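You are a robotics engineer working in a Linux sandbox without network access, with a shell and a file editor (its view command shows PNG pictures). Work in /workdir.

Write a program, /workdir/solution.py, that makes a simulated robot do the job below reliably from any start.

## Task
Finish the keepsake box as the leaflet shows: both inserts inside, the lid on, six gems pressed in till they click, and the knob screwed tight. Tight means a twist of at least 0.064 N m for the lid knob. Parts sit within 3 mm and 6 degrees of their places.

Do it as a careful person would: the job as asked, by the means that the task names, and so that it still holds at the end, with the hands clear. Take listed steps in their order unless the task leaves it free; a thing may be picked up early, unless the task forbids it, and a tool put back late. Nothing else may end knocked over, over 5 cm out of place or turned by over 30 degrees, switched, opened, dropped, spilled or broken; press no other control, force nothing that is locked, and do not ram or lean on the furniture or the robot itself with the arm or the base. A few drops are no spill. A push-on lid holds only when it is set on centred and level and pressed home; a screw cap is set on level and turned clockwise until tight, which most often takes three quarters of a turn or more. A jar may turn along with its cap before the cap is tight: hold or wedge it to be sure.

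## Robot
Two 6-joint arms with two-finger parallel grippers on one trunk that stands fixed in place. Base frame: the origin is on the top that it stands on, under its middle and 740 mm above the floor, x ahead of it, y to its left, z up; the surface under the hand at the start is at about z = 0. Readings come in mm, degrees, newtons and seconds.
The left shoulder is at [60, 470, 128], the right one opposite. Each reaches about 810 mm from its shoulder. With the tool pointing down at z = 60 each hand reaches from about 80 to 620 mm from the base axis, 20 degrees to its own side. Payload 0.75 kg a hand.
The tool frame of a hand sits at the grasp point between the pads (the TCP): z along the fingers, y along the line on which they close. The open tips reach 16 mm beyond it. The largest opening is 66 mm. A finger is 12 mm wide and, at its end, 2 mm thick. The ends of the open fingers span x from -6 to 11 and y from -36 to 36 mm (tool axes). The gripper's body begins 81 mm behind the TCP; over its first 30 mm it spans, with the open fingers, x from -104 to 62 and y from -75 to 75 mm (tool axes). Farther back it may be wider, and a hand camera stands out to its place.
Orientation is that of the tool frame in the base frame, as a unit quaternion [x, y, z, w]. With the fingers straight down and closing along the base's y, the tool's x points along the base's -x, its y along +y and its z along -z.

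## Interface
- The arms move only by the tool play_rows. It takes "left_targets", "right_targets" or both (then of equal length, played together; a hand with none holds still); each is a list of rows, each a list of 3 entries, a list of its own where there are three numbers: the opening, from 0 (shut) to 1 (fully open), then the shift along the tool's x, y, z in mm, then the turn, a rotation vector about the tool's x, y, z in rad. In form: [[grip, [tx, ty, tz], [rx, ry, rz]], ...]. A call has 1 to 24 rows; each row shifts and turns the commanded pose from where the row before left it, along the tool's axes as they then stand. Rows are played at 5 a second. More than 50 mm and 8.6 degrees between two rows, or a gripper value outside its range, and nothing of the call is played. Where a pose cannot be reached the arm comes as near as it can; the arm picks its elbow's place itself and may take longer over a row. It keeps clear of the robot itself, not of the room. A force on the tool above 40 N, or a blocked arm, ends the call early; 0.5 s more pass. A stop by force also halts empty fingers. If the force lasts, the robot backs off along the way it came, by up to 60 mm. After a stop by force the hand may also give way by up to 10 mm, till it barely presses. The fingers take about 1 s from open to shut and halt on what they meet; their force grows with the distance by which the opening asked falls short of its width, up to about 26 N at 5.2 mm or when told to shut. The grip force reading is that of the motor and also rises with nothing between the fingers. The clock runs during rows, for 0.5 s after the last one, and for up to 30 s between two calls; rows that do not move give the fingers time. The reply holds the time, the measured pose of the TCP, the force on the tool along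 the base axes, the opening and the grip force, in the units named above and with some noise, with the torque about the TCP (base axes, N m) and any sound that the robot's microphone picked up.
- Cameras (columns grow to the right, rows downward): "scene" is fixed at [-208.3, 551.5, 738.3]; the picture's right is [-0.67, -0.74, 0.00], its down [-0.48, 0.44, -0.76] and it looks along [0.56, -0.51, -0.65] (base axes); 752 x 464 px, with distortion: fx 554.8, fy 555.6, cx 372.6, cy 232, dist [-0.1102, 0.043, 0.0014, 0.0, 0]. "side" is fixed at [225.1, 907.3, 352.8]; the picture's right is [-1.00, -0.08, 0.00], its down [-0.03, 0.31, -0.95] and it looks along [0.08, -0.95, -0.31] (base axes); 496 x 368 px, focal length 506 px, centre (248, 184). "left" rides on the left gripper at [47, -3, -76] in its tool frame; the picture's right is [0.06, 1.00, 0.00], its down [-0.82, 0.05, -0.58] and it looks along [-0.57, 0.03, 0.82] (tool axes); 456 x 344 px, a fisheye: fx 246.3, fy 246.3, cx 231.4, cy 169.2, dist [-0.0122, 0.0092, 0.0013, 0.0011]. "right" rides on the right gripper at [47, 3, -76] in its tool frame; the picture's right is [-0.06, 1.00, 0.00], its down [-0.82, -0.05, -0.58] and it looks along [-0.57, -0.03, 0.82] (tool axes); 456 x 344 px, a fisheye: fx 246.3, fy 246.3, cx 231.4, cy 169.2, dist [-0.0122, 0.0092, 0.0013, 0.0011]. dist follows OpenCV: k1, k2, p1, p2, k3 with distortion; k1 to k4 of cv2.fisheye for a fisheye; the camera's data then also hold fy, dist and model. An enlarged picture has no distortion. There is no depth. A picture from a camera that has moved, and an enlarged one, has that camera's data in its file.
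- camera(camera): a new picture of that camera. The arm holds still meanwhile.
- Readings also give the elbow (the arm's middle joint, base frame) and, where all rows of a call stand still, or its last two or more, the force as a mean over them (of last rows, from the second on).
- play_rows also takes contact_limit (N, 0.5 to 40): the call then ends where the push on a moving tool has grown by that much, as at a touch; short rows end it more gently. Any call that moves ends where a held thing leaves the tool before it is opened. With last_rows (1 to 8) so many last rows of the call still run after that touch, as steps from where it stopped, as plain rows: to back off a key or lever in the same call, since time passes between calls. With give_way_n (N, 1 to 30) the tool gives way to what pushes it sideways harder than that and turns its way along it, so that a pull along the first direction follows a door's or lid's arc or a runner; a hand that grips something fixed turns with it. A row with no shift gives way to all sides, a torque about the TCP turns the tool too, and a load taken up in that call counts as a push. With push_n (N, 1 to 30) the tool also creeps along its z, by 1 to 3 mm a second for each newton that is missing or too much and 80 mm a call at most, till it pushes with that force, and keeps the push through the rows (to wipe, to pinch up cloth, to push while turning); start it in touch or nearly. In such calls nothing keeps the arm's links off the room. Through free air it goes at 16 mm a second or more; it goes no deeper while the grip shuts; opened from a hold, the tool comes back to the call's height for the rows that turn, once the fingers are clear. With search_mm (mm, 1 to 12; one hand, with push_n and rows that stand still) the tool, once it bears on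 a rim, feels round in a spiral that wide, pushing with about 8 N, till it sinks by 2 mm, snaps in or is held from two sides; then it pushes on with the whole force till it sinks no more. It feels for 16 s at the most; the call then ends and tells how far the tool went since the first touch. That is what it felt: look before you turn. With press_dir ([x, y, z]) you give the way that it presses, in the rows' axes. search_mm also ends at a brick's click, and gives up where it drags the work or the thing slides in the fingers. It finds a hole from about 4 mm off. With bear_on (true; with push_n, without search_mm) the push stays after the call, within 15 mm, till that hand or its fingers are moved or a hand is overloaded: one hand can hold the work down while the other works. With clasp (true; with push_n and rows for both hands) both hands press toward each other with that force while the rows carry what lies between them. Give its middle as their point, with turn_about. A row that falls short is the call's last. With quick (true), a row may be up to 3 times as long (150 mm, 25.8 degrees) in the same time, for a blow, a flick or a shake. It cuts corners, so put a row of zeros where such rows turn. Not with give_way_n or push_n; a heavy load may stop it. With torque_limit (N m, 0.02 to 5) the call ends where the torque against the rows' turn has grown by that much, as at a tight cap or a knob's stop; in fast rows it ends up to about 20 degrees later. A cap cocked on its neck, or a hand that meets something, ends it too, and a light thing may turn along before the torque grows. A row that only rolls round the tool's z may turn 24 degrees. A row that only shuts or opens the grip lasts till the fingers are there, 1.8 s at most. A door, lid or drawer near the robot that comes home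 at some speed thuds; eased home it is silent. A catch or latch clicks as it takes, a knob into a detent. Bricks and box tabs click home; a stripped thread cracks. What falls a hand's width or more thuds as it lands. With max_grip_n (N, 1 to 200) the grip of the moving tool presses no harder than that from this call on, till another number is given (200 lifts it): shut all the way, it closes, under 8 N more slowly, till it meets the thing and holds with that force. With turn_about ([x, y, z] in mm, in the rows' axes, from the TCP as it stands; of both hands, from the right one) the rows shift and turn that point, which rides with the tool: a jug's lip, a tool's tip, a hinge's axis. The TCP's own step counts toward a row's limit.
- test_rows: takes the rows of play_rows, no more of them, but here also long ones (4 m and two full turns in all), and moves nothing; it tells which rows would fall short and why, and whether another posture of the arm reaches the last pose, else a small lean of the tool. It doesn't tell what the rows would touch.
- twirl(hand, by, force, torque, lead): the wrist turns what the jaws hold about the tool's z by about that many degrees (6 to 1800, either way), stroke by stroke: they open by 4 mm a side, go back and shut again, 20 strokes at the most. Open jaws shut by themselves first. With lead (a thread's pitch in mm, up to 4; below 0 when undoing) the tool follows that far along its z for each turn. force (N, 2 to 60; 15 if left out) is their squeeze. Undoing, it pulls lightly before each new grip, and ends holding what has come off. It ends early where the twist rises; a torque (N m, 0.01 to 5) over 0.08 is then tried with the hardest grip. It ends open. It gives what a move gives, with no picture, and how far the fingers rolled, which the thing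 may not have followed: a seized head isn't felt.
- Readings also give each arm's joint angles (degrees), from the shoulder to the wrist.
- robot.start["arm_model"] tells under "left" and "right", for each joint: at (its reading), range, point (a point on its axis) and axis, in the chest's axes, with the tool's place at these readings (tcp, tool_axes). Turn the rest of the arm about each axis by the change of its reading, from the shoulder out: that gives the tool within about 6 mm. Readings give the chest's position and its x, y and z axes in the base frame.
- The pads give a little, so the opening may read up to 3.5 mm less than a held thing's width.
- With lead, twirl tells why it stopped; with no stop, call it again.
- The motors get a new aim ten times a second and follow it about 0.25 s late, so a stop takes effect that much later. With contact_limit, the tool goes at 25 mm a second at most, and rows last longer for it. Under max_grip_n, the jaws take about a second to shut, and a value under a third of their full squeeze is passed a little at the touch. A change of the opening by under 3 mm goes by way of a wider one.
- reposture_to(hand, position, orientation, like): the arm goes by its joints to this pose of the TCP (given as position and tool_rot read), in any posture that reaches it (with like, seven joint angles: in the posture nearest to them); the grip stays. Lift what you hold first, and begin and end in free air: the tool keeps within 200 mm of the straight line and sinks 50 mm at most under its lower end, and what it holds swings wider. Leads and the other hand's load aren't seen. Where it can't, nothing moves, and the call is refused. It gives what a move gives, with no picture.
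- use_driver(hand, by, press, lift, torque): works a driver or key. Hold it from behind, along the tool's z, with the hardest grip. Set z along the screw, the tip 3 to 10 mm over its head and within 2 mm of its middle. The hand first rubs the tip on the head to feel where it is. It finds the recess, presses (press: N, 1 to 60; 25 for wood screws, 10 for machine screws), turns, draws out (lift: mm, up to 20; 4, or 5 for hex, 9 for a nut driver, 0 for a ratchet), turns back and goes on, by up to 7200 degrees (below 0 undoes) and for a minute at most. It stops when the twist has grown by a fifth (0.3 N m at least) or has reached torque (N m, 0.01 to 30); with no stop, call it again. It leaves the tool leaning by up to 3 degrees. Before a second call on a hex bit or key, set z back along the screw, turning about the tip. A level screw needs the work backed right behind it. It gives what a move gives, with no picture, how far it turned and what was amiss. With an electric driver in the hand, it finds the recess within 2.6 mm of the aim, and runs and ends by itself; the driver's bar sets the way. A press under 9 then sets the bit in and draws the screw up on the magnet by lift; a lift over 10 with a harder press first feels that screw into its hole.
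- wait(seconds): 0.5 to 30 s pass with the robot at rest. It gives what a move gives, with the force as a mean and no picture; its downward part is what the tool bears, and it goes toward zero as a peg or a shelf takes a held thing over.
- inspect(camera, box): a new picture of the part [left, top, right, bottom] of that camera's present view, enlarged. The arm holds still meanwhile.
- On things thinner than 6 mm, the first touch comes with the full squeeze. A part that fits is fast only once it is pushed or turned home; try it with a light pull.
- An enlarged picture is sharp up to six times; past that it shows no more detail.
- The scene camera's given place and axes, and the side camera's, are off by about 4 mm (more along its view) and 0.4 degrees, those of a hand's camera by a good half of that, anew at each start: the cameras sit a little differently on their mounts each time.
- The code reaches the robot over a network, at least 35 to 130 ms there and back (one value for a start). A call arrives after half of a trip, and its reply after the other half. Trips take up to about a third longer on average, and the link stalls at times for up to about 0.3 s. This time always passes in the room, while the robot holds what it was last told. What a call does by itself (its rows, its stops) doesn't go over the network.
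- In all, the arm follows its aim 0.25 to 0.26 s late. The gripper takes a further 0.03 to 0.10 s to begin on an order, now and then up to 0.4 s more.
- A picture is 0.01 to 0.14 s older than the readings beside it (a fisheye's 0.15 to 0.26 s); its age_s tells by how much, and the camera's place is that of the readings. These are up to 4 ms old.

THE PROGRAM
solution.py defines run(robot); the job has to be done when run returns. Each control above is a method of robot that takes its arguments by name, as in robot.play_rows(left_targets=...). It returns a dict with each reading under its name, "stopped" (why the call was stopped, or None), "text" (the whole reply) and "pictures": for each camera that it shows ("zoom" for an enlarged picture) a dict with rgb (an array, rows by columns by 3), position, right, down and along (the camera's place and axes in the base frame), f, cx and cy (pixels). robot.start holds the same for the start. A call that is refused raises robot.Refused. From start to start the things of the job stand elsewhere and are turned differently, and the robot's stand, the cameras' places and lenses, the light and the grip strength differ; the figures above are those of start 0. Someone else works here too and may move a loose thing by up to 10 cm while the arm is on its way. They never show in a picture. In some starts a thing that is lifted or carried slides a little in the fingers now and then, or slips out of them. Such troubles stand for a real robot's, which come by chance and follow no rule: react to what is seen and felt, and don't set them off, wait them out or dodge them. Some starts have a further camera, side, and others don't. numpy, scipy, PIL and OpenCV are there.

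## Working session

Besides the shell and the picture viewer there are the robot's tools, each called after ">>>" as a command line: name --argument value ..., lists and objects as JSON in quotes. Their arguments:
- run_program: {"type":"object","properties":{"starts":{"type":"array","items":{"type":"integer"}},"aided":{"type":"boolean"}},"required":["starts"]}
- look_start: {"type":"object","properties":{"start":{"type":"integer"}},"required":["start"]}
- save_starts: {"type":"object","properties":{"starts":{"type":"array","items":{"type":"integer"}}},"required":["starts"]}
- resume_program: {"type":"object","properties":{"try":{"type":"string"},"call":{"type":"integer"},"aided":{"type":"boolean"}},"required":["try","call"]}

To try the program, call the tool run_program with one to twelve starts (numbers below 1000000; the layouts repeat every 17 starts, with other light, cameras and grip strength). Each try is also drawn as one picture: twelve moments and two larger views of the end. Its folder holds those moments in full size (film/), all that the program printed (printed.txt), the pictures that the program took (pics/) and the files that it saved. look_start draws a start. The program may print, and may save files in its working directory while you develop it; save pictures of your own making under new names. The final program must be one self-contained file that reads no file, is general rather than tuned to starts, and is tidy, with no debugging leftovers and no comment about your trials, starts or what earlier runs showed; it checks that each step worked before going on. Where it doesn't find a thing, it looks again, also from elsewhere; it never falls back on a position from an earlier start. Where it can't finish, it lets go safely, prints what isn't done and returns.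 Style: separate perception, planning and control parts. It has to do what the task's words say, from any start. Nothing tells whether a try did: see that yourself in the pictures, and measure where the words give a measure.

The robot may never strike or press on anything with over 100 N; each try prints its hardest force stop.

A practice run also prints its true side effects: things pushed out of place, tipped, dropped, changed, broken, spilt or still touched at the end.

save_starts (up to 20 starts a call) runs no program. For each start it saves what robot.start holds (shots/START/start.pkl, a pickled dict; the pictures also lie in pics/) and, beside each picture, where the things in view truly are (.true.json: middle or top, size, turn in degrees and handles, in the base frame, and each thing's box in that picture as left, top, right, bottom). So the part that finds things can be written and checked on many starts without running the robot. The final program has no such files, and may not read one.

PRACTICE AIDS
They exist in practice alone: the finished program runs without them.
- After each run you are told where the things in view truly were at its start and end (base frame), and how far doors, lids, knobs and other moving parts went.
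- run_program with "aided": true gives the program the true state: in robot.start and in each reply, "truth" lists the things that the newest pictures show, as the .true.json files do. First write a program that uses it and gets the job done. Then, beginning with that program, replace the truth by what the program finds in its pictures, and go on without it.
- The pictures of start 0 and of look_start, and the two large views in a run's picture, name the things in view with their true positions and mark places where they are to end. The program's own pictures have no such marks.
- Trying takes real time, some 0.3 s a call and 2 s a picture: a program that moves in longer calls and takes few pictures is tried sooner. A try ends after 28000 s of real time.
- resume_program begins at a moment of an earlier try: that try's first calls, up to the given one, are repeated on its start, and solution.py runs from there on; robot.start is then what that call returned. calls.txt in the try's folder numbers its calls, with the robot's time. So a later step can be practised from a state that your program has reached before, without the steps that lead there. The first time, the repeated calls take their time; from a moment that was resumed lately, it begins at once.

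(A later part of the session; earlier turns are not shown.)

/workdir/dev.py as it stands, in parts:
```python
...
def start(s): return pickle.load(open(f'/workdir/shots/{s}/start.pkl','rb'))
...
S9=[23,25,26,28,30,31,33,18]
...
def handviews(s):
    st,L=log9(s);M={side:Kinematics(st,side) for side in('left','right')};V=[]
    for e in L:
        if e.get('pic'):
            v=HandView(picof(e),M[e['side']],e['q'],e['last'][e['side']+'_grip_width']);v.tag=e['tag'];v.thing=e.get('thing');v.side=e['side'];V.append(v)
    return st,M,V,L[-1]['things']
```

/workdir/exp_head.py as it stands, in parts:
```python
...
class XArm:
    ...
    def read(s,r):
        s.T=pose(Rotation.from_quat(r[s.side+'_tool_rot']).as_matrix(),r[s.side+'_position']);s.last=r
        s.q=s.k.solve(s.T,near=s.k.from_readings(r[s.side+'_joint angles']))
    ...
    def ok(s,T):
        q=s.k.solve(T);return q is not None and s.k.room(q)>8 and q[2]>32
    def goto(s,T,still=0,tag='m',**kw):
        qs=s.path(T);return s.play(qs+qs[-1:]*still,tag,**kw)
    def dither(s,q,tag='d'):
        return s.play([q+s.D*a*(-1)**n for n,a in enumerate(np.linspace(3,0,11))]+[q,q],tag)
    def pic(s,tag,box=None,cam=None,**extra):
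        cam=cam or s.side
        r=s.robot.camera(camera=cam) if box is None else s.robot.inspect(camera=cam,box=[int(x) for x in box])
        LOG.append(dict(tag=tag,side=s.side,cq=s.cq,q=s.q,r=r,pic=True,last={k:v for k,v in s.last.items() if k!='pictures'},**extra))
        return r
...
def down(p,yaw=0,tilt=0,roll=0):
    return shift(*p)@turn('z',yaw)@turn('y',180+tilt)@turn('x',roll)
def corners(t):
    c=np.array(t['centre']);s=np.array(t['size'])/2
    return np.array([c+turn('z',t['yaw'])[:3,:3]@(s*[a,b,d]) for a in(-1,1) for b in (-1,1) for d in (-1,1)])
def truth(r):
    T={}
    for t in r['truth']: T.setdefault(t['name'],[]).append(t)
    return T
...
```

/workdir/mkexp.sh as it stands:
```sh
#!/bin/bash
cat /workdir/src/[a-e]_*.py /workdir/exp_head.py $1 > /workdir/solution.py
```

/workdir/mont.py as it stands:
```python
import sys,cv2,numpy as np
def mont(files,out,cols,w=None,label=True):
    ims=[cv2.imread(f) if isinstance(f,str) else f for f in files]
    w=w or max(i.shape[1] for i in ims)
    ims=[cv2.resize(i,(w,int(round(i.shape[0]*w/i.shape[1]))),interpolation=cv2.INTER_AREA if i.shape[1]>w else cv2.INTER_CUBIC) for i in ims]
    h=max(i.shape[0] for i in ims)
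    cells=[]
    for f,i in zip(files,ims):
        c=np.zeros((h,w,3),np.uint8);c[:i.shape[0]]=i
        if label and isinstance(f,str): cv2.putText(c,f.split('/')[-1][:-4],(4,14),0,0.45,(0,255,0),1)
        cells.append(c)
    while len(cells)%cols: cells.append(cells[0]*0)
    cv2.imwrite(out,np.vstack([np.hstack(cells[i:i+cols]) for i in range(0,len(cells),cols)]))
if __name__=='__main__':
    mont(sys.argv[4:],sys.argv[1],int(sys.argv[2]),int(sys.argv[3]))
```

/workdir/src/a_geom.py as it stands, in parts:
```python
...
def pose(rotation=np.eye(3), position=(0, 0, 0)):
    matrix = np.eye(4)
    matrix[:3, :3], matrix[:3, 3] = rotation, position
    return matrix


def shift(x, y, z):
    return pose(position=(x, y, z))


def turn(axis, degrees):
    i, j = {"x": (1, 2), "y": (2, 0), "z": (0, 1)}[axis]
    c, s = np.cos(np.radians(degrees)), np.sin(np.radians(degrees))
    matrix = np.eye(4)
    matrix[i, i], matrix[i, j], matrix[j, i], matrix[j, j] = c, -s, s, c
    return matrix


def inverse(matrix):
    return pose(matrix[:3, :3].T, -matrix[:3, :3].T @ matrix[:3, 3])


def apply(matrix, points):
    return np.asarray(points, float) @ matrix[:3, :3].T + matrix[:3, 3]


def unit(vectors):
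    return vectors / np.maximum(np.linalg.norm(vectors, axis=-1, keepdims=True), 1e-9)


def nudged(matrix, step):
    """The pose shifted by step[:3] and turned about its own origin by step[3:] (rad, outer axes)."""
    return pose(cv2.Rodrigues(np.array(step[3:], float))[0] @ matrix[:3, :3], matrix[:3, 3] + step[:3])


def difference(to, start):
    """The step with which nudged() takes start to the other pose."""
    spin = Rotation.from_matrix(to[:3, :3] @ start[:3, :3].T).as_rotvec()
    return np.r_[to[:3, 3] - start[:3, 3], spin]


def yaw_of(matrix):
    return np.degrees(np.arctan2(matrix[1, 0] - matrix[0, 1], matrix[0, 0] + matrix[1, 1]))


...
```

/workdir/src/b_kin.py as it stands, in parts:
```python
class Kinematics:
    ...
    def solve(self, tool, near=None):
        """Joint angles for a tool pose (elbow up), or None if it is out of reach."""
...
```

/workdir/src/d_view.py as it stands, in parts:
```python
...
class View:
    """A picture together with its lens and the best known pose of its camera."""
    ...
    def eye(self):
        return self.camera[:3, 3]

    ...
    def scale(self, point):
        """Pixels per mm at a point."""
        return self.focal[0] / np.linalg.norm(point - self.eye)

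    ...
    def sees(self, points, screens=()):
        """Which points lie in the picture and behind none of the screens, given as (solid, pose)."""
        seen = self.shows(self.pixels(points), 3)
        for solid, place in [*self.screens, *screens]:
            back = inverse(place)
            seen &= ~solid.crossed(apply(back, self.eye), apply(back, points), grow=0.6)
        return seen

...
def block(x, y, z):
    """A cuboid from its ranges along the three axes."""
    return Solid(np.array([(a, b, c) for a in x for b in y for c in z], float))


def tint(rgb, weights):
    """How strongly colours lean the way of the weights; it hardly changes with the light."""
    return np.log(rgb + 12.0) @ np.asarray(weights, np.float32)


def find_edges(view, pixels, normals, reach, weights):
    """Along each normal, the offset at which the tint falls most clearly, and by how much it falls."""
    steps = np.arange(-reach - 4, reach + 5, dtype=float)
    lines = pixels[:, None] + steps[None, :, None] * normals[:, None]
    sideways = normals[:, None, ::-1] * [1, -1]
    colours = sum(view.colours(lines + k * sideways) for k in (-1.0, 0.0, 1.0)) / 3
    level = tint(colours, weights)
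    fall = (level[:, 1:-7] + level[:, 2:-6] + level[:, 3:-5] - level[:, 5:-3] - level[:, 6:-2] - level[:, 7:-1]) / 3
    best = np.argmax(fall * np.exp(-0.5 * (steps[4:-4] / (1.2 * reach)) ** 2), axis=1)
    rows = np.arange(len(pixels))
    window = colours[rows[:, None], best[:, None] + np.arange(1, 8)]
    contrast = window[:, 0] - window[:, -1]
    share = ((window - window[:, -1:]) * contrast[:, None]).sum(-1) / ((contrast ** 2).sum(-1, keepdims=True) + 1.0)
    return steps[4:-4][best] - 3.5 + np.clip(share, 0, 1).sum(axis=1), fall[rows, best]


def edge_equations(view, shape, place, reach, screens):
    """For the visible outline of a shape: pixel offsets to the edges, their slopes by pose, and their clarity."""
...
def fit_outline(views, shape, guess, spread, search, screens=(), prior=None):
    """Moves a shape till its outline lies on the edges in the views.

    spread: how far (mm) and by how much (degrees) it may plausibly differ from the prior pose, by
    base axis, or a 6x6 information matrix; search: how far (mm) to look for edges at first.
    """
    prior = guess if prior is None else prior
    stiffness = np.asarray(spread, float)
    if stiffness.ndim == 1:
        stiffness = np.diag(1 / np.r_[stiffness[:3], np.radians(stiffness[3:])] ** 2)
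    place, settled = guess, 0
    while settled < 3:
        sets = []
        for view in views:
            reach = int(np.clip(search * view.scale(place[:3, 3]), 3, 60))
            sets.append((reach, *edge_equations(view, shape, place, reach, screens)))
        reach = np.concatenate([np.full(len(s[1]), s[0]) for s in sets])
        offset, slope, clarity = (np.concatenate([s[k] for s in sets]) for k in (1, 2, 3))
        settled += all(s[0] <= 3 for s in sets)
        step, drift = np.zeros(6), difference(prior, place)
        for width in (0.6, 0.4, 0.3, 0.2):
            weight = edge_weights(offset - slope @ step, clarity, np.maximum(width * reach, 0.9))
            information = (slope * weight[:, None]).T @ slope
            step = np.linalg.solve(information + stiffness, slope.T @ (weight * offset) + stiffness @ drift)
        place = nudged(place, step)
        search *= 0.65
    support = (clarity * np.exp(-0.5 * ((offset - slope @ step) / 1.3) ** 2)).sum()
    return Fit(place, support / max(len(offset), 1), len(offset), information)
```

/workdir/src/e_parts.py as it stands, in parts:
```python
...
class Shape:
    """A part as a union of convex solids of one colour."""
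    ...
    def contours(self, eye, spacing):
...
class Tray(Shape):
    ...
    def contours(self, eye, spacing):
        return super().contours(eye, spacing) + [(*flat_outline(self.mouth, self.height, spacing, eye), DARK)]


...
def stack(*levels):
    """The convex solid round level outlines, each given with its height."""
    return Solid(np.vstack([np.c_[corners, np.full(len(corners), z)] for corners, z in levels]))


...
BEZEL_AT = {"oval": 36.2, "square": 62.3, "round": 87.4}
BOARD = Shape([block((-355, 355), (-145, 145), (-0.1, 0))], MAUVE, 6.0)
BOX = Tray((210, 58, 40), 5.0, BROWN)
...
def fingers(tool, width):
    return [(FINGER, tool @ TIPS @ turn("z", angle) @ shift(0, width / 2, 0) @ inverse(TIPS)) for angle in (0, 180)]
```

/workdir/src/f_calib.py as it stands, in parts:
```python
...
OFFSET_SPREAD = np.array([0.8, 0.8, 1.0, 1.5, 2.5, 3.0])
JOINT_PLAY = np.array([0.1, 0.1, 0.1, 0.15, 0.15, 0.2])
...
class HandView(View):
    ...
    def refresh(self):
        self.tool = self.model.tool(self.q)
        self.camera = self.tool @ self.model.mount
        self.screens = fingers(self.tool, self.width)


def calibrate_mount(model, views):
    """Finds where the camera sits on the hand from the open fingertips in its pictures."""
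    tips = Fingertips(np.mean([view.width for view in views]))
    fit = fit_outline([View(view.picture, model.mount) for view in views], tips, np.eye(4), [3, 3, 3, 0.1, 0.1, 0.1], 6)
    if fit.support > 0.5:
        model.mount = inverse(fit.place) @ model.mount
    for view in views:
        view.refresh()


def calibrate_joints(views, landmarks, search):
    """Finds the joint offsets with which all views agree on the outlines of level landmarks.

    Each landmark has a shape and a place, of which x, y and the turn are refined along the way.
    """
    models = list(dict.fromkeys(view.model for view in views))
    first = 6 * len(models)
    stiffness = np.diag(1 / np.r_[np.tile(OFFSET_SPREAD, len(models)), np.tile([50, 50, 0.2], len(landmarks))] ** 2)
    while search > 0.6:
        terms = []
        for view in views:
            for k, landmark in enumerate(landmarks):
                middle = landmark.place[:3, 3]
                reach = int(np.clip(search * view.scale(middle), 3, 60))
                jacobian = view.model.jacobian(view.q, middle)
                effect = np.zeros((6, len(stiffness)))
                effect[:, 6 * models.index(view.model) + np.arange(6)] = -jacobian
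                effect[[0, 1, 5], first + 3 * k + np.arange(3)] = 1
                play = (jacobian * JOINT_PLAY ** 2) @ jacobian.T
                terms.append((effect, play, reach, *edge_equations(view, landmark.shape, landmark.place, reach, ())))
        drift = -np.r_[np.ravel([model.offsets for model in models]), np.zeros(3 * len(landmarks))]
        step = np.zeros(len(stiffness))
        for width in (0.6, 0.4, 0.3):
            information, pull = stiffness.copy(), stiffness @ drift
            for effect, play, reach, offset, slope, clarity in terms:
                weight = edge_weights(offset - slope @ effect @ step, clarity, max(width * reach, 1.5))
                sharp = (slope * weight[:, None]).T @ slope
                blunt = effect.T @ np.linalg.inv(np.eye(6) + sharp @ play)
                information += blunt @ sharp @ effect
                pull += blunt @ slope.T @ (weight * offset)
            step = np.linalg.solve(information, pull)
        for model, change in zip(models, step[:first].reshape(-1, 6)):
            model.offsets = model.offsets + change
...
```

View /workdir/v/a.png

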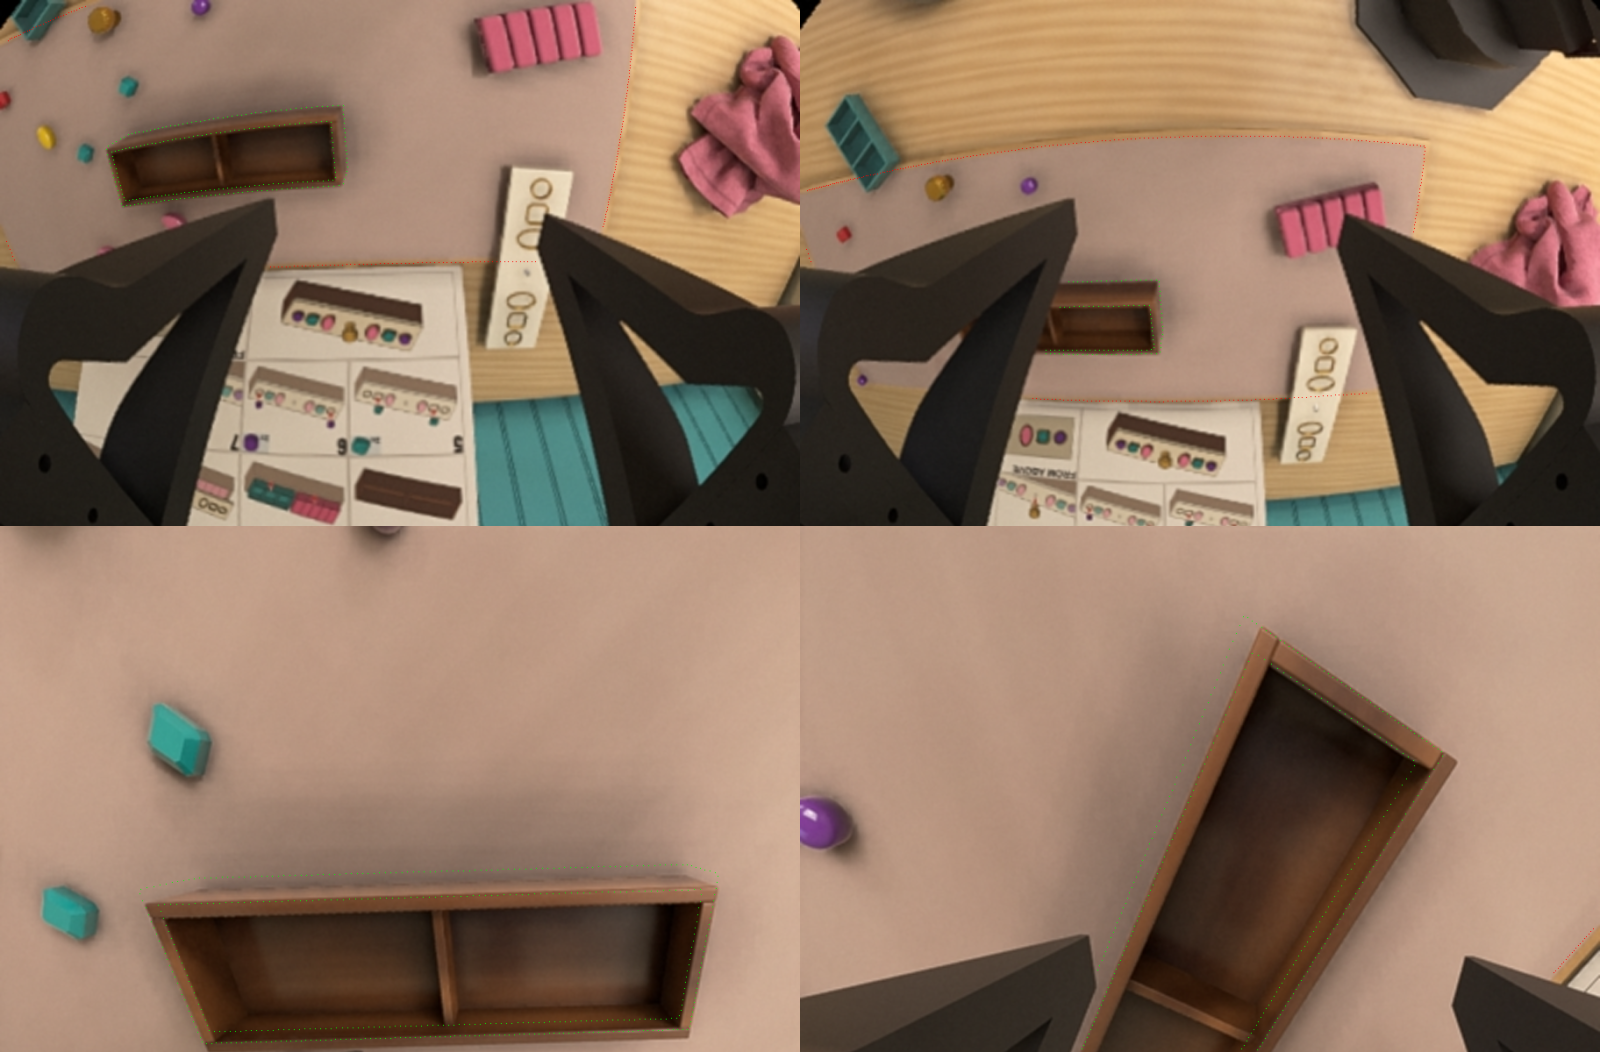

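```bash
cd /workdir; python3 - <<'EOF'
s=open('src/d_view.py').read()
s=s[:s.index('def find_edges')]+'''class Edges:
    """The visible outline of a shape in some views, with the colours on a line across each of its points.

    slope: pixels by which each point moves outward with the pose; clarity: how clearly the shape's
    tint falls off at each offset from -reach to reach.
    """

    def __init__(self, views, shape, place, search, screens=()):
        self.reach = int(np.clip(search * max(view.scale(place[:3, 3]) for view in views), 3, 70))
        steps = np.arange(-self.reach - 4, self.reach + 5, dtype=float)
        slopes, colours, levels = [np.zeros((0, 6))], [np.zeros((0, len(steps), 3))], [np.zeros((0, len(steps)))]
        for view in views:
            spacing = max(3.0 / view.scale(place[:3, 3]), shape.spacing)
            for points, directions, weights in shape.contours(apply(inverse(place), view.eye), spacing):
                points, directions = apply(place, points), directions @ place[:3, :3].T
                seen = view.sees(points, screens)
                if not seen.any():
                    continue
                points, pixels = points[seen], view.pixels(points[seen])
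                motion = np.stack([view.pixels(points + 0.01 * axis) - pixels for axis in np.eye(3)], axis=2) / 0.01
                along = unit(np.einsum("nij,nj->ni", motion, directions[seen]))
                normals = along[:, ::-1] * [1, -1]
                slope = np.einsum("ni,nij->nj", normals, motion)
                lines = pixels[:, None] + steps[None, :, None] * normals[:, None]
                slopes.append(np.hstack([slope, np.cross(points - place[:3, 3], slope)]))
                colours.append(sum(view.colours(lines + k * along[:, None]) for k in (-1, 0, 1)) / 3)
                levels.append(tint(colours[-1], weights))
        self.slope, self.colours = np.concatenate(slopes), np.concatenate(colours)
        level = np.concatenate(levels)
        level = (level[:, :-2] + level[:, 1:-1] + level[:, 2:]) / 3
        self.fall = level[:, 1:-5] - level[:, 5:-1]
        self.clarity = np.clip((self.fall - 0.04) / 0.10, 0, 1)

    def offsets(self):
        """For each point, the offset of the best edge near it, and that edge's clarity."""
        steps, rows = np.arange(-self.reach, self.reach + 1), np.arange(len(self.slope))
        best = np.argmax(self.fall * np.exp(-0.5 * (steps / (1.2 * self.reach)) ** 2), axis=1)
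        window = self.colours[rows[:, None], best[:, None] + np.arange(1, 8)]
        contrast = window[:, :1] - window[:, -1:]
        share = ((window - window[:, -1:]) * contrast).sum(-1) / ((contrast ** 2).sum(-1) + 1.0)
        return steps[best] - 3.5 + np.clip(share, 0, 1).sum(axis=1), self.clarity[rows, best]

    def best_step(self, stiffness):
        """Tries a grid of pose changes, along the three ways in which the outline may move most."""
        root = np.linalg.cholesky(np.linalg.inv(stiffness))
        _, gains, ways = np.linalg.svd(self.slope @ root / np.sqrt(len(self.slope) / 2), full_matrices=False)
        cell = max(self.reach / 10, 1.0)
        counts = np.minimum(2.5 * gains[:3], self.reach) // cell
        grid = np.stack(np.meshgrid(*[np.arange(-n, n + 1) * cell / (g + 1e-9) for n, g in zip(counts, gains)]), -1)
        grid = grid.reshape(-1, 3)
        steps = grid @ ways[:3] @ root.T
        strength = ndimage.maximum_filter1d(np.sqrt(np.clip(self.fall - 0.03, 0, 0.4)), 2 * int(cell / 2) + 1, axis=1)
        strength = np.pad(strength, ((0, 0), (1, 1)))
        rows = np.arange(0, len(self.slope), 1 + len(self.slope) // 400)
        places = np.clip(np.rint(self.slope[rows] @ steps.T) + self.reach + 1, 0, 2 * self.reach + 2).astype(int)
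        score = strength[rows[:, None], places].mean(axis=0) * (1 - 0.015 * (grid ** 2).sum(axis=1))
        return steps[np.argmax(score)]


def edge_weights(errors, clarity, tolerance):
    """Inverse variances of edge offsets; those far beyond the tolerance count for next to nothing."""
    return clarity / (1 + (errors / tolerance) ** 2) ** 2 / (3 * tolerance ** 2)


class Fit:
    """A pose, the share of the visible outline that lies on edges there, and how many points that has."""

    def __init__(self, place, support, count):
        self.place, self.support, self.count = place, support, count


def stiffness_of(spread, axes=np.eye(3)):
    """The inverse covariance of a pose that is known to so many mm and degrees, along and about the axes."""
    both = np.kron(np.eye(2), axes[:3, :3])
    return both @ np.diag(1 / np.r_[spread[:3], np.radians(spread[3:])] ** 2) @ both.T


def fit_outline(views, shape, guess, spread, screens=(), axes=np.eye(3)):
    """Moves a shape, within about the spread of the guess, till its outline lies on the edges in the views."""
    stiffness, search = stiffness_of(spread, axes), 2.5 * max(spread[:3])
    edges = Edges(views, shape, guess, search, screens)
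    if len(edges.slope) < 12:
        return Fit(guess, 0.0, 0)
    place, settled = nudged(guess, edges.best_step(stiffness)), 0
    search = min(search / 3, 2 + search / 8)
    while settled < 3:
        edges = Edges(views, shape, place, search, screens)
        offset, clarity = edges.offsets()
        step, drift = np.zeros(6), difference(guess, place)
        for width in (0.6, 0.4, 0.3, 0.2):
            weight = edge_weights(offset - edges.slope @ step, clarity, max(width * edges.reach, 0.9))
            step = np.linalg.solve((edges.slope * weight[:, None]).T @ edges.slope + stiffness,
                                   edges.slope.T @ (weight * offset) + stiffness @ drift)
        place = nudged(place, step)
        settled += edges.reach <= 3
        search *= 0.65
    support = (clarity * np.exp(-0.5 * ((offset - edges.slope @ step) / 1.3) ** 2)).sum()
    return Fit(place, support / max(len(offset), 1), len(offset))
'''
open('src/d_view.py','w').write(s)
s=open('src/f_calib.py').read()
s=s.replace("[3, 3, 3, 0.1, 0.1, 0.1], 6)","[3, 3, 3, 0.1, 0.1, 0.1])")
s=s.replace('''                middle = landmark.place[:3, 3]
                reach = int(np.clip(search * view.scale(middle), 3, 60))
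                jacobian = view.model.jacobian(view.q, middle)
''','''                edges = Edges([view], landmark.shape, landmark.place, search)
                jacobian = view.model.jacobian(view.q, landmark.place[:3, 3])
''').replace("reach, *edge_equations(view, landmark.shape, landmark.place, reach, ())))","edges.reach, edges.slope, *edges.offsets()))").replace("for effect, play, reach, offset, slope, clarity","for effect, play, reach, slope, offset, clarity")
open('src/f_calib.py','w').write(s)
EOF
cat > t22.py <<'EOF'
from dev import *
# mauve size from the fixed cameras
for dims in [(355,145),(357,147)]:
  B=Shape([block((-dims[0],dims[0]),(-dims[1],dims[1]),(-.1,0))],MAUVE,6.);R=[]
  for s in range(17):
    st=start(s);th=json.load(open(f'shots/{s}/pics/000_scene.true.json'))['things'];t=[t for t in th if t['name']=='keepsake box project board'][0]
    T=shift(*t['centre'][:2],8)@turn('z',t['yaw'])
    for c in('scene','side'):
        v=View(st['pictures'][c]);f=fit_outline([v],B,T,[8,8,.1,.4,.4,.5])
        E=Edges([v],B,f.place,1);o,cl=E.offsets()
        n=E.slope[:,:2];g=np.linalg.norm(n,axis=1);isx=np.abs(n[:,0])>np.abs(n[:,1])
        out=np.c_[g*isx,g*~isx];A=np.c_[E.slope[:,[0,1,5]],out]
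        P=apply(inverse(f.place),np.zeros((1,3)))
        w=cl*(np.abs(o)<2.5)
        H=(A*w[:,None]).T@A+1e-6*np.eye(5);x=np.linalg.solve(H,A.T@(w*o));sd=np.sqrt(np.diag(np.linalg.inv(H)))
        R.append((x[3:],sd[3:]))
  X=np.array([r[0] for r in R]);S=np.array([r[1] for r in R])
  print(dims,[ (np.median(X[S[:,k]<.5,k]).round(2),(S[:,k]<.5).sum(),X[S[:,k]<.5,k].std().round(2)) for k in(1,0)])
EOF
python3 t22.py
```

```text
(355, 145) [(np.float64(0.42), np.int64(17), np.float64(0.89)), (np.float64(0.77), np.int64(30), np.float64(0.66))]
(357, 147) [(np.float64(-1.11), np.int64(17), np.float64(1.15)), (np.float64(-0.3), np.int64(29), np.float64(0.57))]
```

```bash
cd /workdir; sed -i 's/block((-355, 355), (-145, 145)/block((-356, 356), (-146, 146)/' src/e_parts.py; cat > t21.py <<'EOF'
from dev import *
import time
from types import SimpleNamespace as NS
out={};rng=np.random.default_rng(0);O=[]
for s in S9:
    t0=time.time()
    st,M,V,things=handviews(s)
    for side,m in M.items(): calibrate_mount(m,[v for v in V if v.side==side and v.tag=='survey'])
    for v in V: v.refresh()
    tb=[t for t in things if t['name']=='keepsake box'][0];T=shift(*tb['centre'][:2],8)@turn('z',tb['yaw'])
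    bd=NS(shape=BOARD,place=shift(-20+rng.normal()*10,rng.normal()*10,0)@T)
    W=[v for v in V if v.tag=='survey']
    calibrate_joints(W,[bd],45)
    e1=difference(bd.place,shift(-20,0,0)@T)
    W=[v for v in V if v.tag!='part']
    f=fit_outline([v for v in W if v.tag=='survey'],BOX,shift(25,4,0)@bd.place,[6,6,.01,.01,.01,2])
    S=[(v,fit_outline([v],BOX,f.place,[4,4,2,1,1,1])) for v in W if v.tag=='box']
    R=np.array([difference(g.place,f.place) for v,g in S]);R[:,3:]=np.degrees(R[:,3:]);print(s,'before',round(f.support,2),np.sqrt((R**2).mean(0)),R.mean(0))
    bx=NS(shape=BOX,place=f.place)
    calibrate_joints(W,[bd,bx],3)
    S=[(v,fit_outline([v],BOX,bx.place,[4,4,2,1,1,1])) for v in W if v.tag=='box']
    print('   ',np.array([f.support for v,f in S]),'board',e1[:2],'box err',bx.place[:2,3]-T[:2,3],round(yaw_of(bx.place)+90,2),M['left'].offsets,M['right'].offsets,round(time.time()-t0,1))
    R=np.array([difference(f.place,bx.place) for v,f in S]);R[:,3:]=np.degrees(R[:,3:]);print('    rms',np.sqrt((R**2).mean(0)),'rel',(inverse(bd.place)@bx.place)[:2,3])
    out[s]={k:(m.offsets,m.mount) for k,m in M.items()};O+=[m.offsets for m in M.values()]
print(np.mean(O,0),np.std(O,0))
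pickle.dump(out,open('v/cal9.pkl','wb'))
EOF
python3 t21.py
```

```text
23 before 0.62 [2.39 4.98 1.61 0.86 1.24 0.28] [ 2.03 -1.57 -0.3  -0.81 -1.05  0.14]
    [0.76 0.91 0.82 0.81] board [-0.09  0.02] box err [-3.23  0.62] 0.37 [ 0.18  0.29 -0.49  0.29  1.76 -0.1 ] [-0.8  -0.07 -0.3   1.57  1.05 -0.67] 0.5
    rms [0.63 0.58 0.48 0.18 0.74 0.13] rel [-1.4 20.2]
25 before 0.6 [5.12 2.8  1.23 1.24 0.99 2.73] [-4.83 -2.79  1.18 -0.53 -0.67  2.54]
    [0.77 0.9  0.69 0.72] board [-1.94  2.72] box err [-1.32  2.48] -0.17 [-0.84  1.01 -1.36  3.36  0.35  1.62] [ 0.45  0.16 -0.19 -2.53 -0.55  2.66] 0.5
    rms [4.51 3.91 0.84 0.48 1.09 0.12] rel [-0.8  17.54]
26 before 0.63 [2.34 3.98 0.67 0.47 0.95 1.7 ] [ 1.86 -0.12 -0.61 -0.03 -0.39  0.83]
    [0.79 0.89 0.8  0.76] board [ 1.71 -0.31] box err [-2.32  1.52] -0.16 [-0.25 -0.17 -0.27  0.92  1.44  5.47] [-0.27  0.06 -0.32  0.69  0.89 -0.96] 0.4
    rms [0.84 0.42 0.46 0.41 0.89 0.13] rel [-0.51 18.68]
28 before 0.66 [1.14 6.33 1.61 0.82 0.52 1.9 ] [-1.11 -1.18 -1.22 -0.23  0.36  1.48]
    [0.86 0.94 0.81 0.86] board [ 5.41 -0.11] box err [3.9 1.5] 0.06 [ 0.15 -0.03 -0.15  0.16 -0.66  2.79] [-0.55 -0.15 -0.17  1.74 -1.08 -0.74] 0.4
    rms [0.69 0.39 0.67 0.18 0.52 0.07] rel [-1.84 18.94]
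30 before 0.59 [2.58 5.05 1.49 0.83 0.61 1.02] [-0.67  4.92 -0.26  0.74 -0.51  0.26]
    [0.78 0.92 0.76 0.71] board [3.33 1.02] box err [ 0.14 -3.69] -0.86 [ 0.01 -0.03 -0.34 -1.57 -0.6  -0.51] [-0.73 -0.18 -0.37  0.03  1.36 -0.3 ] 0.4
    rms [2.03 0.42 2.48 0.19 0.31 0.36] rel [ 0.13 17.45]
31 before 0.54 [5.7  3.84 1.29 0.81 0.93 0.14] [-1.18 -2.63 -1.26 -0.68 -0.79  0.09]
    [0.69 0.88 0.79 0.79] board [0.9  6.55] box err [-1.37  6.08] 0.95 [-0.49 -0.1  -0.17  5.81  1.76 -0.22] [-0.16  0.29 -0.79  2.02 -0.6  -0.1 ] 0.4
    rms [3.63 3.11 1.86 0.31 0.84 0.14] rel [-0.27 18.83]
33 before 0.61 [4.58 6.07 3.46 1.84 0.64 2.07] [-3.29  0.04 -2.99  0.36 -0.48  1.08]
    [0.79 0.91 0.81 0.73] board [10.55  4.87] box err [8.82 2.45] 0.23 [ 1.09  0.29 -1.18 -1.23 -1.26 -0.23] [-0.87 -0.17  0.22  3.45 -1.45  1.74] 0.4
    rms [3.93 3.66 1.01 0.3  1.09 0.11] rel [ 1.36 17.63]
18 before 0.6 [0.95 3.   2.72 0.5  1.29 1.97] [-0.72 -1.07  2.03  0.21 -0.85  1.94]
    [0.8  0.96 0.85 0.73] board [0.95 6.85] box err [-2.24  3.16] -0.25 [-0.4   0.29 -0.81  1.62  0.55  4.37] [-0.71 -0.04  0.19  0.54  1.67  1.33] 0.4
    rms [3.15 0.69 1.32 0.48 0.52 0.13] rel [-0.94 18.  ]
[-0.26  0.09 -0.41  1.06  0.29  1.01] [0.52 0.29 0.42 1.99 1.12 1.89]
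```

```bash
cd /workdir; python3 - <<'EOF'
s=open('src/f_calib.py').read()
s=s[:s.index('def calibrate_joints')]+'''def calibrate_joints(views, landmarks, millimetres, degrees):
    """Refines the joint offsets, and the level landmarks' x, y and turn, so that all views agree on them.

    The views may be off by about so many millimetres and degrees beforehand.
    """
    models = list(dict.fromkeys(view.model for view in views))
    first = 6 * len(models)
    stiffness = np.diag(1 / np.r_[np.tile(OFFSET_SPREAD, len(models)), np.tile([50, 50, 0.2], len(landmarks))] ** 2)
    sightings = []
    for view in views:
        for k, landmark in enumerate(landmarks):
            spread = [millimetres, millimetres, millimetres / 2, degrees, degrees, degrees]
            fit = fit_outline([view], landmark.shape, landmark.place, spread)
            if fit.support > 0.5 and fit.count > 40:
                jacobian = view.model.jacobian(view.q, landmark.place[:3, 3])
                effect = np.zeros((6, len(stiffness)))
                effect[:, 6 * models.index(view.model) + np.arange(6)] = -jacobian
                effect[[0, 1, 5], first + 3 * k + np.arange(3)] = 1
                play = (jacobian * JOINT_PLAY ** 2) @ jacobian.T
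                weight = np.linalg.solve(np.eye(6) + fit.information @ play / 3, fit.information / 3)
                sightings.append((effect, weight, difference(fit.place, landmark.place)))
    drift = -np.r_[np.ravel([model.offsets for model in models]), np.zeros(3 * len(landmarks))]
    step = np.zeros(len(stiffness))
    for patience in (1e6, 200, 50, 25, 25):
        information, pull = stiffness.copy(), stiffness @ drift
        for effect, weight, seen in sightings:
            error = seen - effect @ step
            trusted = effect.T @ weight / (1 + error @ weight @ error / patience)
            information += trusted @ effect
            pull += trusted @ seen
        step = np.linalg.solve(information, pull)
    for model, change in zip(models, step[:first].reshape(-1, 6)):
        model.offsets = model.offsets + change
    for landmark, (x, y, angle) in zip(landmarks, step[first:].reshape(-1, 3)):
        landmark.place = nudged(landmark.place, np.array([x, y, 0, 0, 0, angle]))
    for view in views:
        view.refresh()
    return [round((seen-effect@step)@weight@(seen-effect@step)) for effect,weight,seen in sightings]
'''
open('src/f_calib.py','w').write(s)
s=open('src/d_view.py').read()
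s=s.replace('''    """A pose, the share of the visible outline that lies on edges there, and how many points that has."""

    def __init__(self, place, support, count):
        self.place, self.support, self.count = place, support, count
''','''    """A pose, the share of the visible outline that lies on edges there, its length, and how it fixes the pose."""

    def __init__(self, place, support=0.0, count=0, information=np.zeros((6, 6))):
        self.place, self.support, self.count, self.information = place, support, count, information
''').replace("return Fit(guess, 0.0, 0)","return Fit(guess)").replace('''            step = np.linalg.solve((edges.slope * weight[:, None]).T @ edges.slope + stiffness,
                                   edges.slope.T @ (weight * offset) + stiffness @ drift)
''','''            information = (edges.slope * weight[:, None]).T @ edges.slope
            step = np.linalg.solve(information + stiffness, edges.slope.T @ (weight * offset) + stiffness @ drift)
''').replace("max(len(offset), 1), len(offset))","max(len(offset), 1), len(offset), information)")
open('src/d_view.py','w').write(s)
s=open('t21.py').read()
s=s.replace("calibrate_joints(W,[bd],45)","print(calibrate_joints(W,[bd],20,3),calibrate_joints(W,[bd],10,2))").replace("calibrate_joints(W,[bd,bx],3)","print(calibrate_joints(W,[bd,bx],6,1.5),calibrate_joints(W,[bd,bx],3,1))")
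open('t21.py','w').write(s)
EOF
python3 t21.py
```

```text
[2, 0, 3, 3, 0, 3] [2, 0, 3, 2, 1, 3]
23 before 0.62 [4.15 3.77 1.53 0.75 1.21 0.24] [ 3.96 -2.12 -0.39 -0.72 -1.03  0.04]
[8, 1, 11, 5, 33, 1, 7, 1, 3, 7, 3, 11, 2, 1] [6, 0, 3, 3, 8, 0, 5, 1, 2, 1, 2, 6, 0, 2]
    [0.76 0.92 0.81 0.81] board [-2.57  2.62] box err [-2.76  3.32] 0.43 [ 0.39 -0.06 -0.36  0.37  2.17  0.09] [-0.88 -0.31  0.1   1.88  0.35 -0.98] 0.6
    rms [0.37 0.74 1.92 0.31 0.62 0.2 ] rel [ 0.52 20.82]
[1, 18, 21, 1, 2, 1] [1, 10, 27, 1, 2, 1]
25 before 0.62 [5.31 3.5  1.02 0.8  0.43 1.51] [ 5.08 -2.7   0.77 -0.14  0.27  1.25]
[2, 6, 17, 7, 12, 37, 59, 33, 1, 5, 4, 2, 2, 10, 3, 8] [6, 1, 6, 4, 0, 50, 1, 4, 3, 0, 1, 2, 0, 1, 2]
    [0.71 0.87 0.8  0.72] board [-16.7   -0.46] box err [-4.23  0.29] 0.62 [-1.61 -0.17 -0.85  3.11  0.78  0.62] [ 0.61  0.27 -0.6  -2.55  0.23  2.57] 0.6
    rms [3.42 3.33 4.19 0.43 1.25 0.33] rel [-0.32 20.09]
[24, 29, 2, 3, 1, 1] [0, 1, 1, 3, 1, 1]
26 before 0.63 [3.75 4.9  1.22 0.81 0.94 1.48] [ 3.59 -3.65  0.03 -0.17 -0.34  0.47]
[0, 3, 0, 1, 4, 149, 4, 2, 2, 2, 10, 1, 2] [2, 1, 1, 1, 1, 10, 2, 1, 5, 1, 0, 2, 3, 1, 1]
    [0.83 0.89 0.8  0.76] board [0.48 4.71] box err [-2.43  1.76] -0.16 [-0.18 -0.08 -0.43  0.82  1.62  5.59] [-0.27  0.13 -0.46  0.74  1.   -0.98] 0.6
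    rms [0.9  0.53 0.36 0.35 1.03 0.11] rel [-0.72 19.03]
[1, 1, 1, 3, 1, 3] [1, 0, 1, 3, 1, 1]
28 before 0.66 [0.94 4.01 1.93 0.96 0.51 1.78] [-0.71 -0.16 -1.85 -0.33  0.08  1.29]
[3, 3, 3, 9, 14, 11, 15, 10, 3, 4, 7, 3, 1, 42, 15, 52] [2, 1, 0, 3, 2, 9, 1, 24, 1, 1, 1, 1, 1, 2, 1, 1]
    [0.86 0.94 0.8  0.86] board [5.05 1.66] box err [3.89 2.26] 0.38 [ 0.27 -0.19 -0.27  0.   -0.28  2.64] [-0.5  -0.15 -0.16  1.68 -1.2  -1.06] 0.5
    rms [0.81 0.59 1.92 0.16 0.57 0.04] rel [-1.29 19.34]
[7, 0, 14, 1, 1, 1] [6, 2, 14, 2, 1, 1]
30 before 0.59 [3.1  3.67 1.58 0.8  0.43 1.15] [ 1.87  3.48 -0.29  0.68 -0.24  0.56]
[26, 12, 12, 3, 1, 7, 14, 8, 4, 2, 1, 2, 1, 1, 2] [6, 2, 3, 8, 1, 9, 0, 10, 3, 1, 2, 2, 7, 0, 7]
    [0.8  0.92 0.76 0.72] board [0.45 3.  ] box err [-1.16 -0.94] -0.07 [ 0.52 -0.06 -0.7  -2.24  0.34 -0.78] [-0.44  0.12 -0.69  0.3   1.42 -0.27] 0.5
    rms [0.91 0.74 2.37 0.26 0.26 0.08] rel [ 0.74 20.95]
[2, 3, 4, 0, 0, 0] [3, 3, 5, 0, 1, 0]
31 before 0.51 [5.41 3.48 0.92 0.72 0.47 0.17] [-0.1  -1.99 -0.89 -0.61 -0.37  0.1 ]
[1, 5, 2, 15, 20, 20, 244, 28, 2, 2, 23, 0, 17, 4, 10] [2, 1, 6, 5, 4, 3, 1, 2, 2, 9, 2, 7]
    [0.66 0.65 0.79 0.6 ] board [-0.71  7.98] box err [-2.67 -0.86] 0.92 [-1.52 -0.16 -1.21  6.21  2.64 -0.87] [ 0.05  0.06 -0.68  2.   -0.6   0.17] 0.6
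    rms [3.39 4.32 2.15 0.51 0.96 0.29] rel [ 6.78 17.66]
[2, 0, 2, 5, 3, 3] [4, 1, 4, 3, 3, 2]
33 before 0.61 [3.84 8.19 2.34 1.32 1.04 2.07] [-1.53 -1.13 -1.54 -0.15 -0.11  0.89]
[20, 8, 2, 4, 3, 67, 73, 56, 8, 11, 3, 15, 69, 16, 78] [2, 1, 1, 2, 1, 1, 1, 3, 1, 0, 2, 1]
    [0.79 0.91 0.81 0.73] board [7.15 8.15] box err [6.04 4.15] 0.26 [ 0.75 -0.22 -0.96 -1.24 -1.01 -0.6 ] [-1.14 -0.48  0.36  4.   -1.35  1.5 ] 0.5
    rms [2.91 3.04 2.97 0.2  0.86 0.1 ] rel [ 0.48 18.06]
[3, 3, 72, 3, 2, 2] [4, 2, 3, 2, 2, 1]
18 before 0.61 [0.92 3.11 2.32 0.52 1.23 2.05] [-0.65 -1.7   1.54 -0.03 -0.81  2.02]
[6, 3, 1, 3, 5, 3, 210, 9, 1, 2, 2, 3, 9, 1, 6] [3, 0, 1, 1, 3, 0, 10, 0, 7, 5, 1, 2, 1, 2, 1, 0, 3]
    [0.8  0.96 0.85 0.73] board [0.94 6.76] box err [-0.41 -1.02] -0.37 [-1.06  0.01 -0.69  1.86  0.26  3.94] [-0.99  0.23 -0.27  0.4   2.3   1.22] 0.5
    rms [0.81 0.78 1.92 0.2  0.54 0.04] rel [ 0.61 19.88]
[-0.38 -0.07 -0.49  1.08  0.54  0.8 ] [0.74 0.19 0.38 2.15 1.21 1.92]
```

```bash
cd /workdir; cat > e5.py <<'EOF'
def main(robot):
    arms=[XArm(robot,'left'),XArm(robot,'right')]
    rng=np.random.default_rng(1)
    box=truth(robot.start)['keepsake box'][0];c=np.array(box['centre'])
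    arms[1].goto(down([260,-400,230]))
    for A,s in zip(arms,(1,-1)):
        n=0
        while n<36:
            p=np.array([rng.uniform(180,420),s*rng.uniform(0,330),rng.uniform(130,260)])
            T=down(p,rng.uniform(-180,180),rng.choice([0,0,15,-15]))
            if not A.ok(T): continue
            A.v0.camera=T@A.M;A.v0.screens=fingers(T,66)
            if A.v0.sees(corners(box)).sum()<5: continue
            A.goto(T,still=2);n+=1
            A.pic('cal')
            if n%3==0: A.dither(A.cq);A.pic('cald')
        A.goto(down([280,s*200,200]))
        A.goto(down([260,s*400,230]))
EOF
./mkexp.sh e5.py
```

```text
(no output)
```

>>> run_program --starts '[31,33]' --aided true

```text
start 31: the program ran to its end; ended at 426 s after 211 calls; force stops 0; side effects: none; picture: runs/010_start31/film.png
truly, at the start (base frame, mm): ring insert middle [246.0, 221.0, 20.0], turned -60.0 degrees; earring insert middle [286.0, 49.0, 19.0], turned 73.0 degrees; keepsake box lid middle [332.0, 353.0, 20.0], turned 176.0 degrees; oval gem middle [455.0, -72.0, 14.0], turned 64.0 degrees; oval gem middle [301.0, -261.0, 14.0], turned -79.0 degrees; square gem middle [189.0, -337.0, 6.0], turned -107.0 degrees; square gem middle [458.0, -116.0, 14.0], turned -133.0 degrees; round gem middle [174.0, -22.0, 6.0], turned 103.0 degrees; round gem middle [416.0, -382.0, 6.0], turned 117.0 degrees; lid knob middle [224.0, -217.0, 22.0], turned -86.0 degrees; yellow oval gem middle [320.0, -173.0, 14.0], turned -70.0 degrees; keepsake box middle [370.0, 37.0, 28.0], turned -90.0 degrees; red square gem middle [265.0, -228.0, 14.0], turned -70.0 degrees; keepsake box project board middle [350.0, 37.0, 4.0], turned -90.0 degrees; keepsake box leaflet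 middle [600.0, 37.0, 133.0], turned -90.0 degrees
truly, at the end (base frame, mm): ring insert middle [246.0, 221.0, 20.0], turned -60.0 degrees; earring insert middle [286.0, 49.0, 19.0], turned 73.0 degrees; keepsake box lid middle [332.0, 353.0, 20.0], turned 176.0 degrees; oval gem middle [455.0, -72.0, 14.0], turned 64.0 degrees; oval gem middle [301.0, -261.0, 14.0], turned -79.0 degrees; square gem middle [189.0, -337.0, 6.0], turned -107.0 degrees; square gem middle [458.0, -116.0, 14.0], turned -133.0 degrees; round gem middle [174.0, -22.0, 6.0], turned 103.0 degrees; round gem middle [416.0, -382.0, 6.0], turned 117.0 degrees; lid knob middle [224.0, -217.0, 22.0], turned -86.0 degrees; pink t-shirt middle [326.0, 576.0, 32.0], its own corners (two of the hem, then the upper outer ends) [[241.0, 562.0, 2.0], [318.0, 580.0, 1.0], [374.0, 478.0, 1.0], [269.0, 650.0, 1.0]], the middle of its top edge [416.0, 549.0, 2.0], 20% lying open; red square gem middle [265.0, -228.0, 14.0], turned -70.0 degrees; yellow oval gem middle [320.0, -173.0, 14.0], turned -70.0 degrees; keepsake box middle [370.0, 37.0, 28.0], turned -90.0 degrees; keepsake box project board middle [350.0, 37.0, 4.0], turned -90.0 degrees

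start 33: the program ran to its end; ended at 444 s after 219 calls; force stops 0; side effects: none; picture: runs/010_start33/film.png
truly, at the start (base frame, mm): ring insert middle [167.0, 255.0, 20.0], turned -97.0 degrees; earring insert middle [356.0, -94.0, 19.0], turned -173.0 degrees; keepsake box lid middle [233.0, 397.0, 20.0], turned -153.0 degrees; oval gem middle [265.0, 97.0, 14.0], turned 17.0 degrees; oval gem middle [457.0, -202.0, 11.0], turned -123.0 degrees; square gem middle [428.0, 1.0, 14.0], turned 113.0 degrees; square gem middle [162.0, -16.0, 14.0], turned -39.0 degrees; round gem middle [392.0, -335.0, 6.0], turned -48.0 degrees; round gem middle [367.0, -291.0, 6.0], turned 180.0 degrees; lid knob middle [488.0, -154.0, 14.0], turned 173.0 degrees; keepsake box middle [320.0, 87.0, 28.0], turned -90.0 degrees; yellow oval gem middle [270.0, -123.0, 14.0], turned -70.0 degrees; keepsake box project board middle [300.0, 87.0, 4.0], turned -90.0 degrees; red square gem middle [215.0, -178.0, 14.0], turned -70.0 degrees; keepsake box leaflet middle [553.0, 109.0, 133.0], turned -90.0 degrees
truly, at the end (base frame, mm): ring insert middle [167.0, 255.0, 20.0], turned -97.0 degrees; earring insert middle [356.0, -94.0, 19.0], turned -173.0 degrees; keepsake box lid middle [233.0, 397.0, 20.0], turned -153.0 degrees; oval gem middle [265.0, 97.0, 14.0], turned 17.0 degrees; oval gem middle [457.0, -202.0, 11.0], turned -123.0 degrees; square gem middle [428.0, 1.0, 14.0], turned 113.0 degrees; square gem middle [162.0, -16.0, 14.0], turned -39.0 degrees; round gem middle [392.0, -335.0, 6.0], turned -48.0 degrees; round gem middle [367.0, -291.0, 6.0], turned 180.0 degrees; lid knob middle [488.0, -154.0, 14.0], turned 173.0 degrees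; pink t-shirt middle [276.0, 626.0, 32.0], its own corners (two of the hem, then the upper outer ends) [[191.0, 612.0, 2.0], [268.0, 630.0, 1.0], [324.0, 528.0, 1.0], [219.0, 700.0, 1.0]], the middle of its top edge [366.0, 599.0, 2.0], 20% lying open; red square gem middle [215.0, -178.0, 14.0], turned -70.0 degrees; yellow oval gem middle [270.0, -123.0, 14.0], turned -70.0 degrees; keepsake box middle [320.0, 87.0, 28.0], turned -90.0 degrees; keepsake box project board middle [300.0, 87.0, 4.0], turned -90.0 degrees; keepsake box leaflet middle [553.0, 109.0, 133.0], turned -90.0 degrees
```

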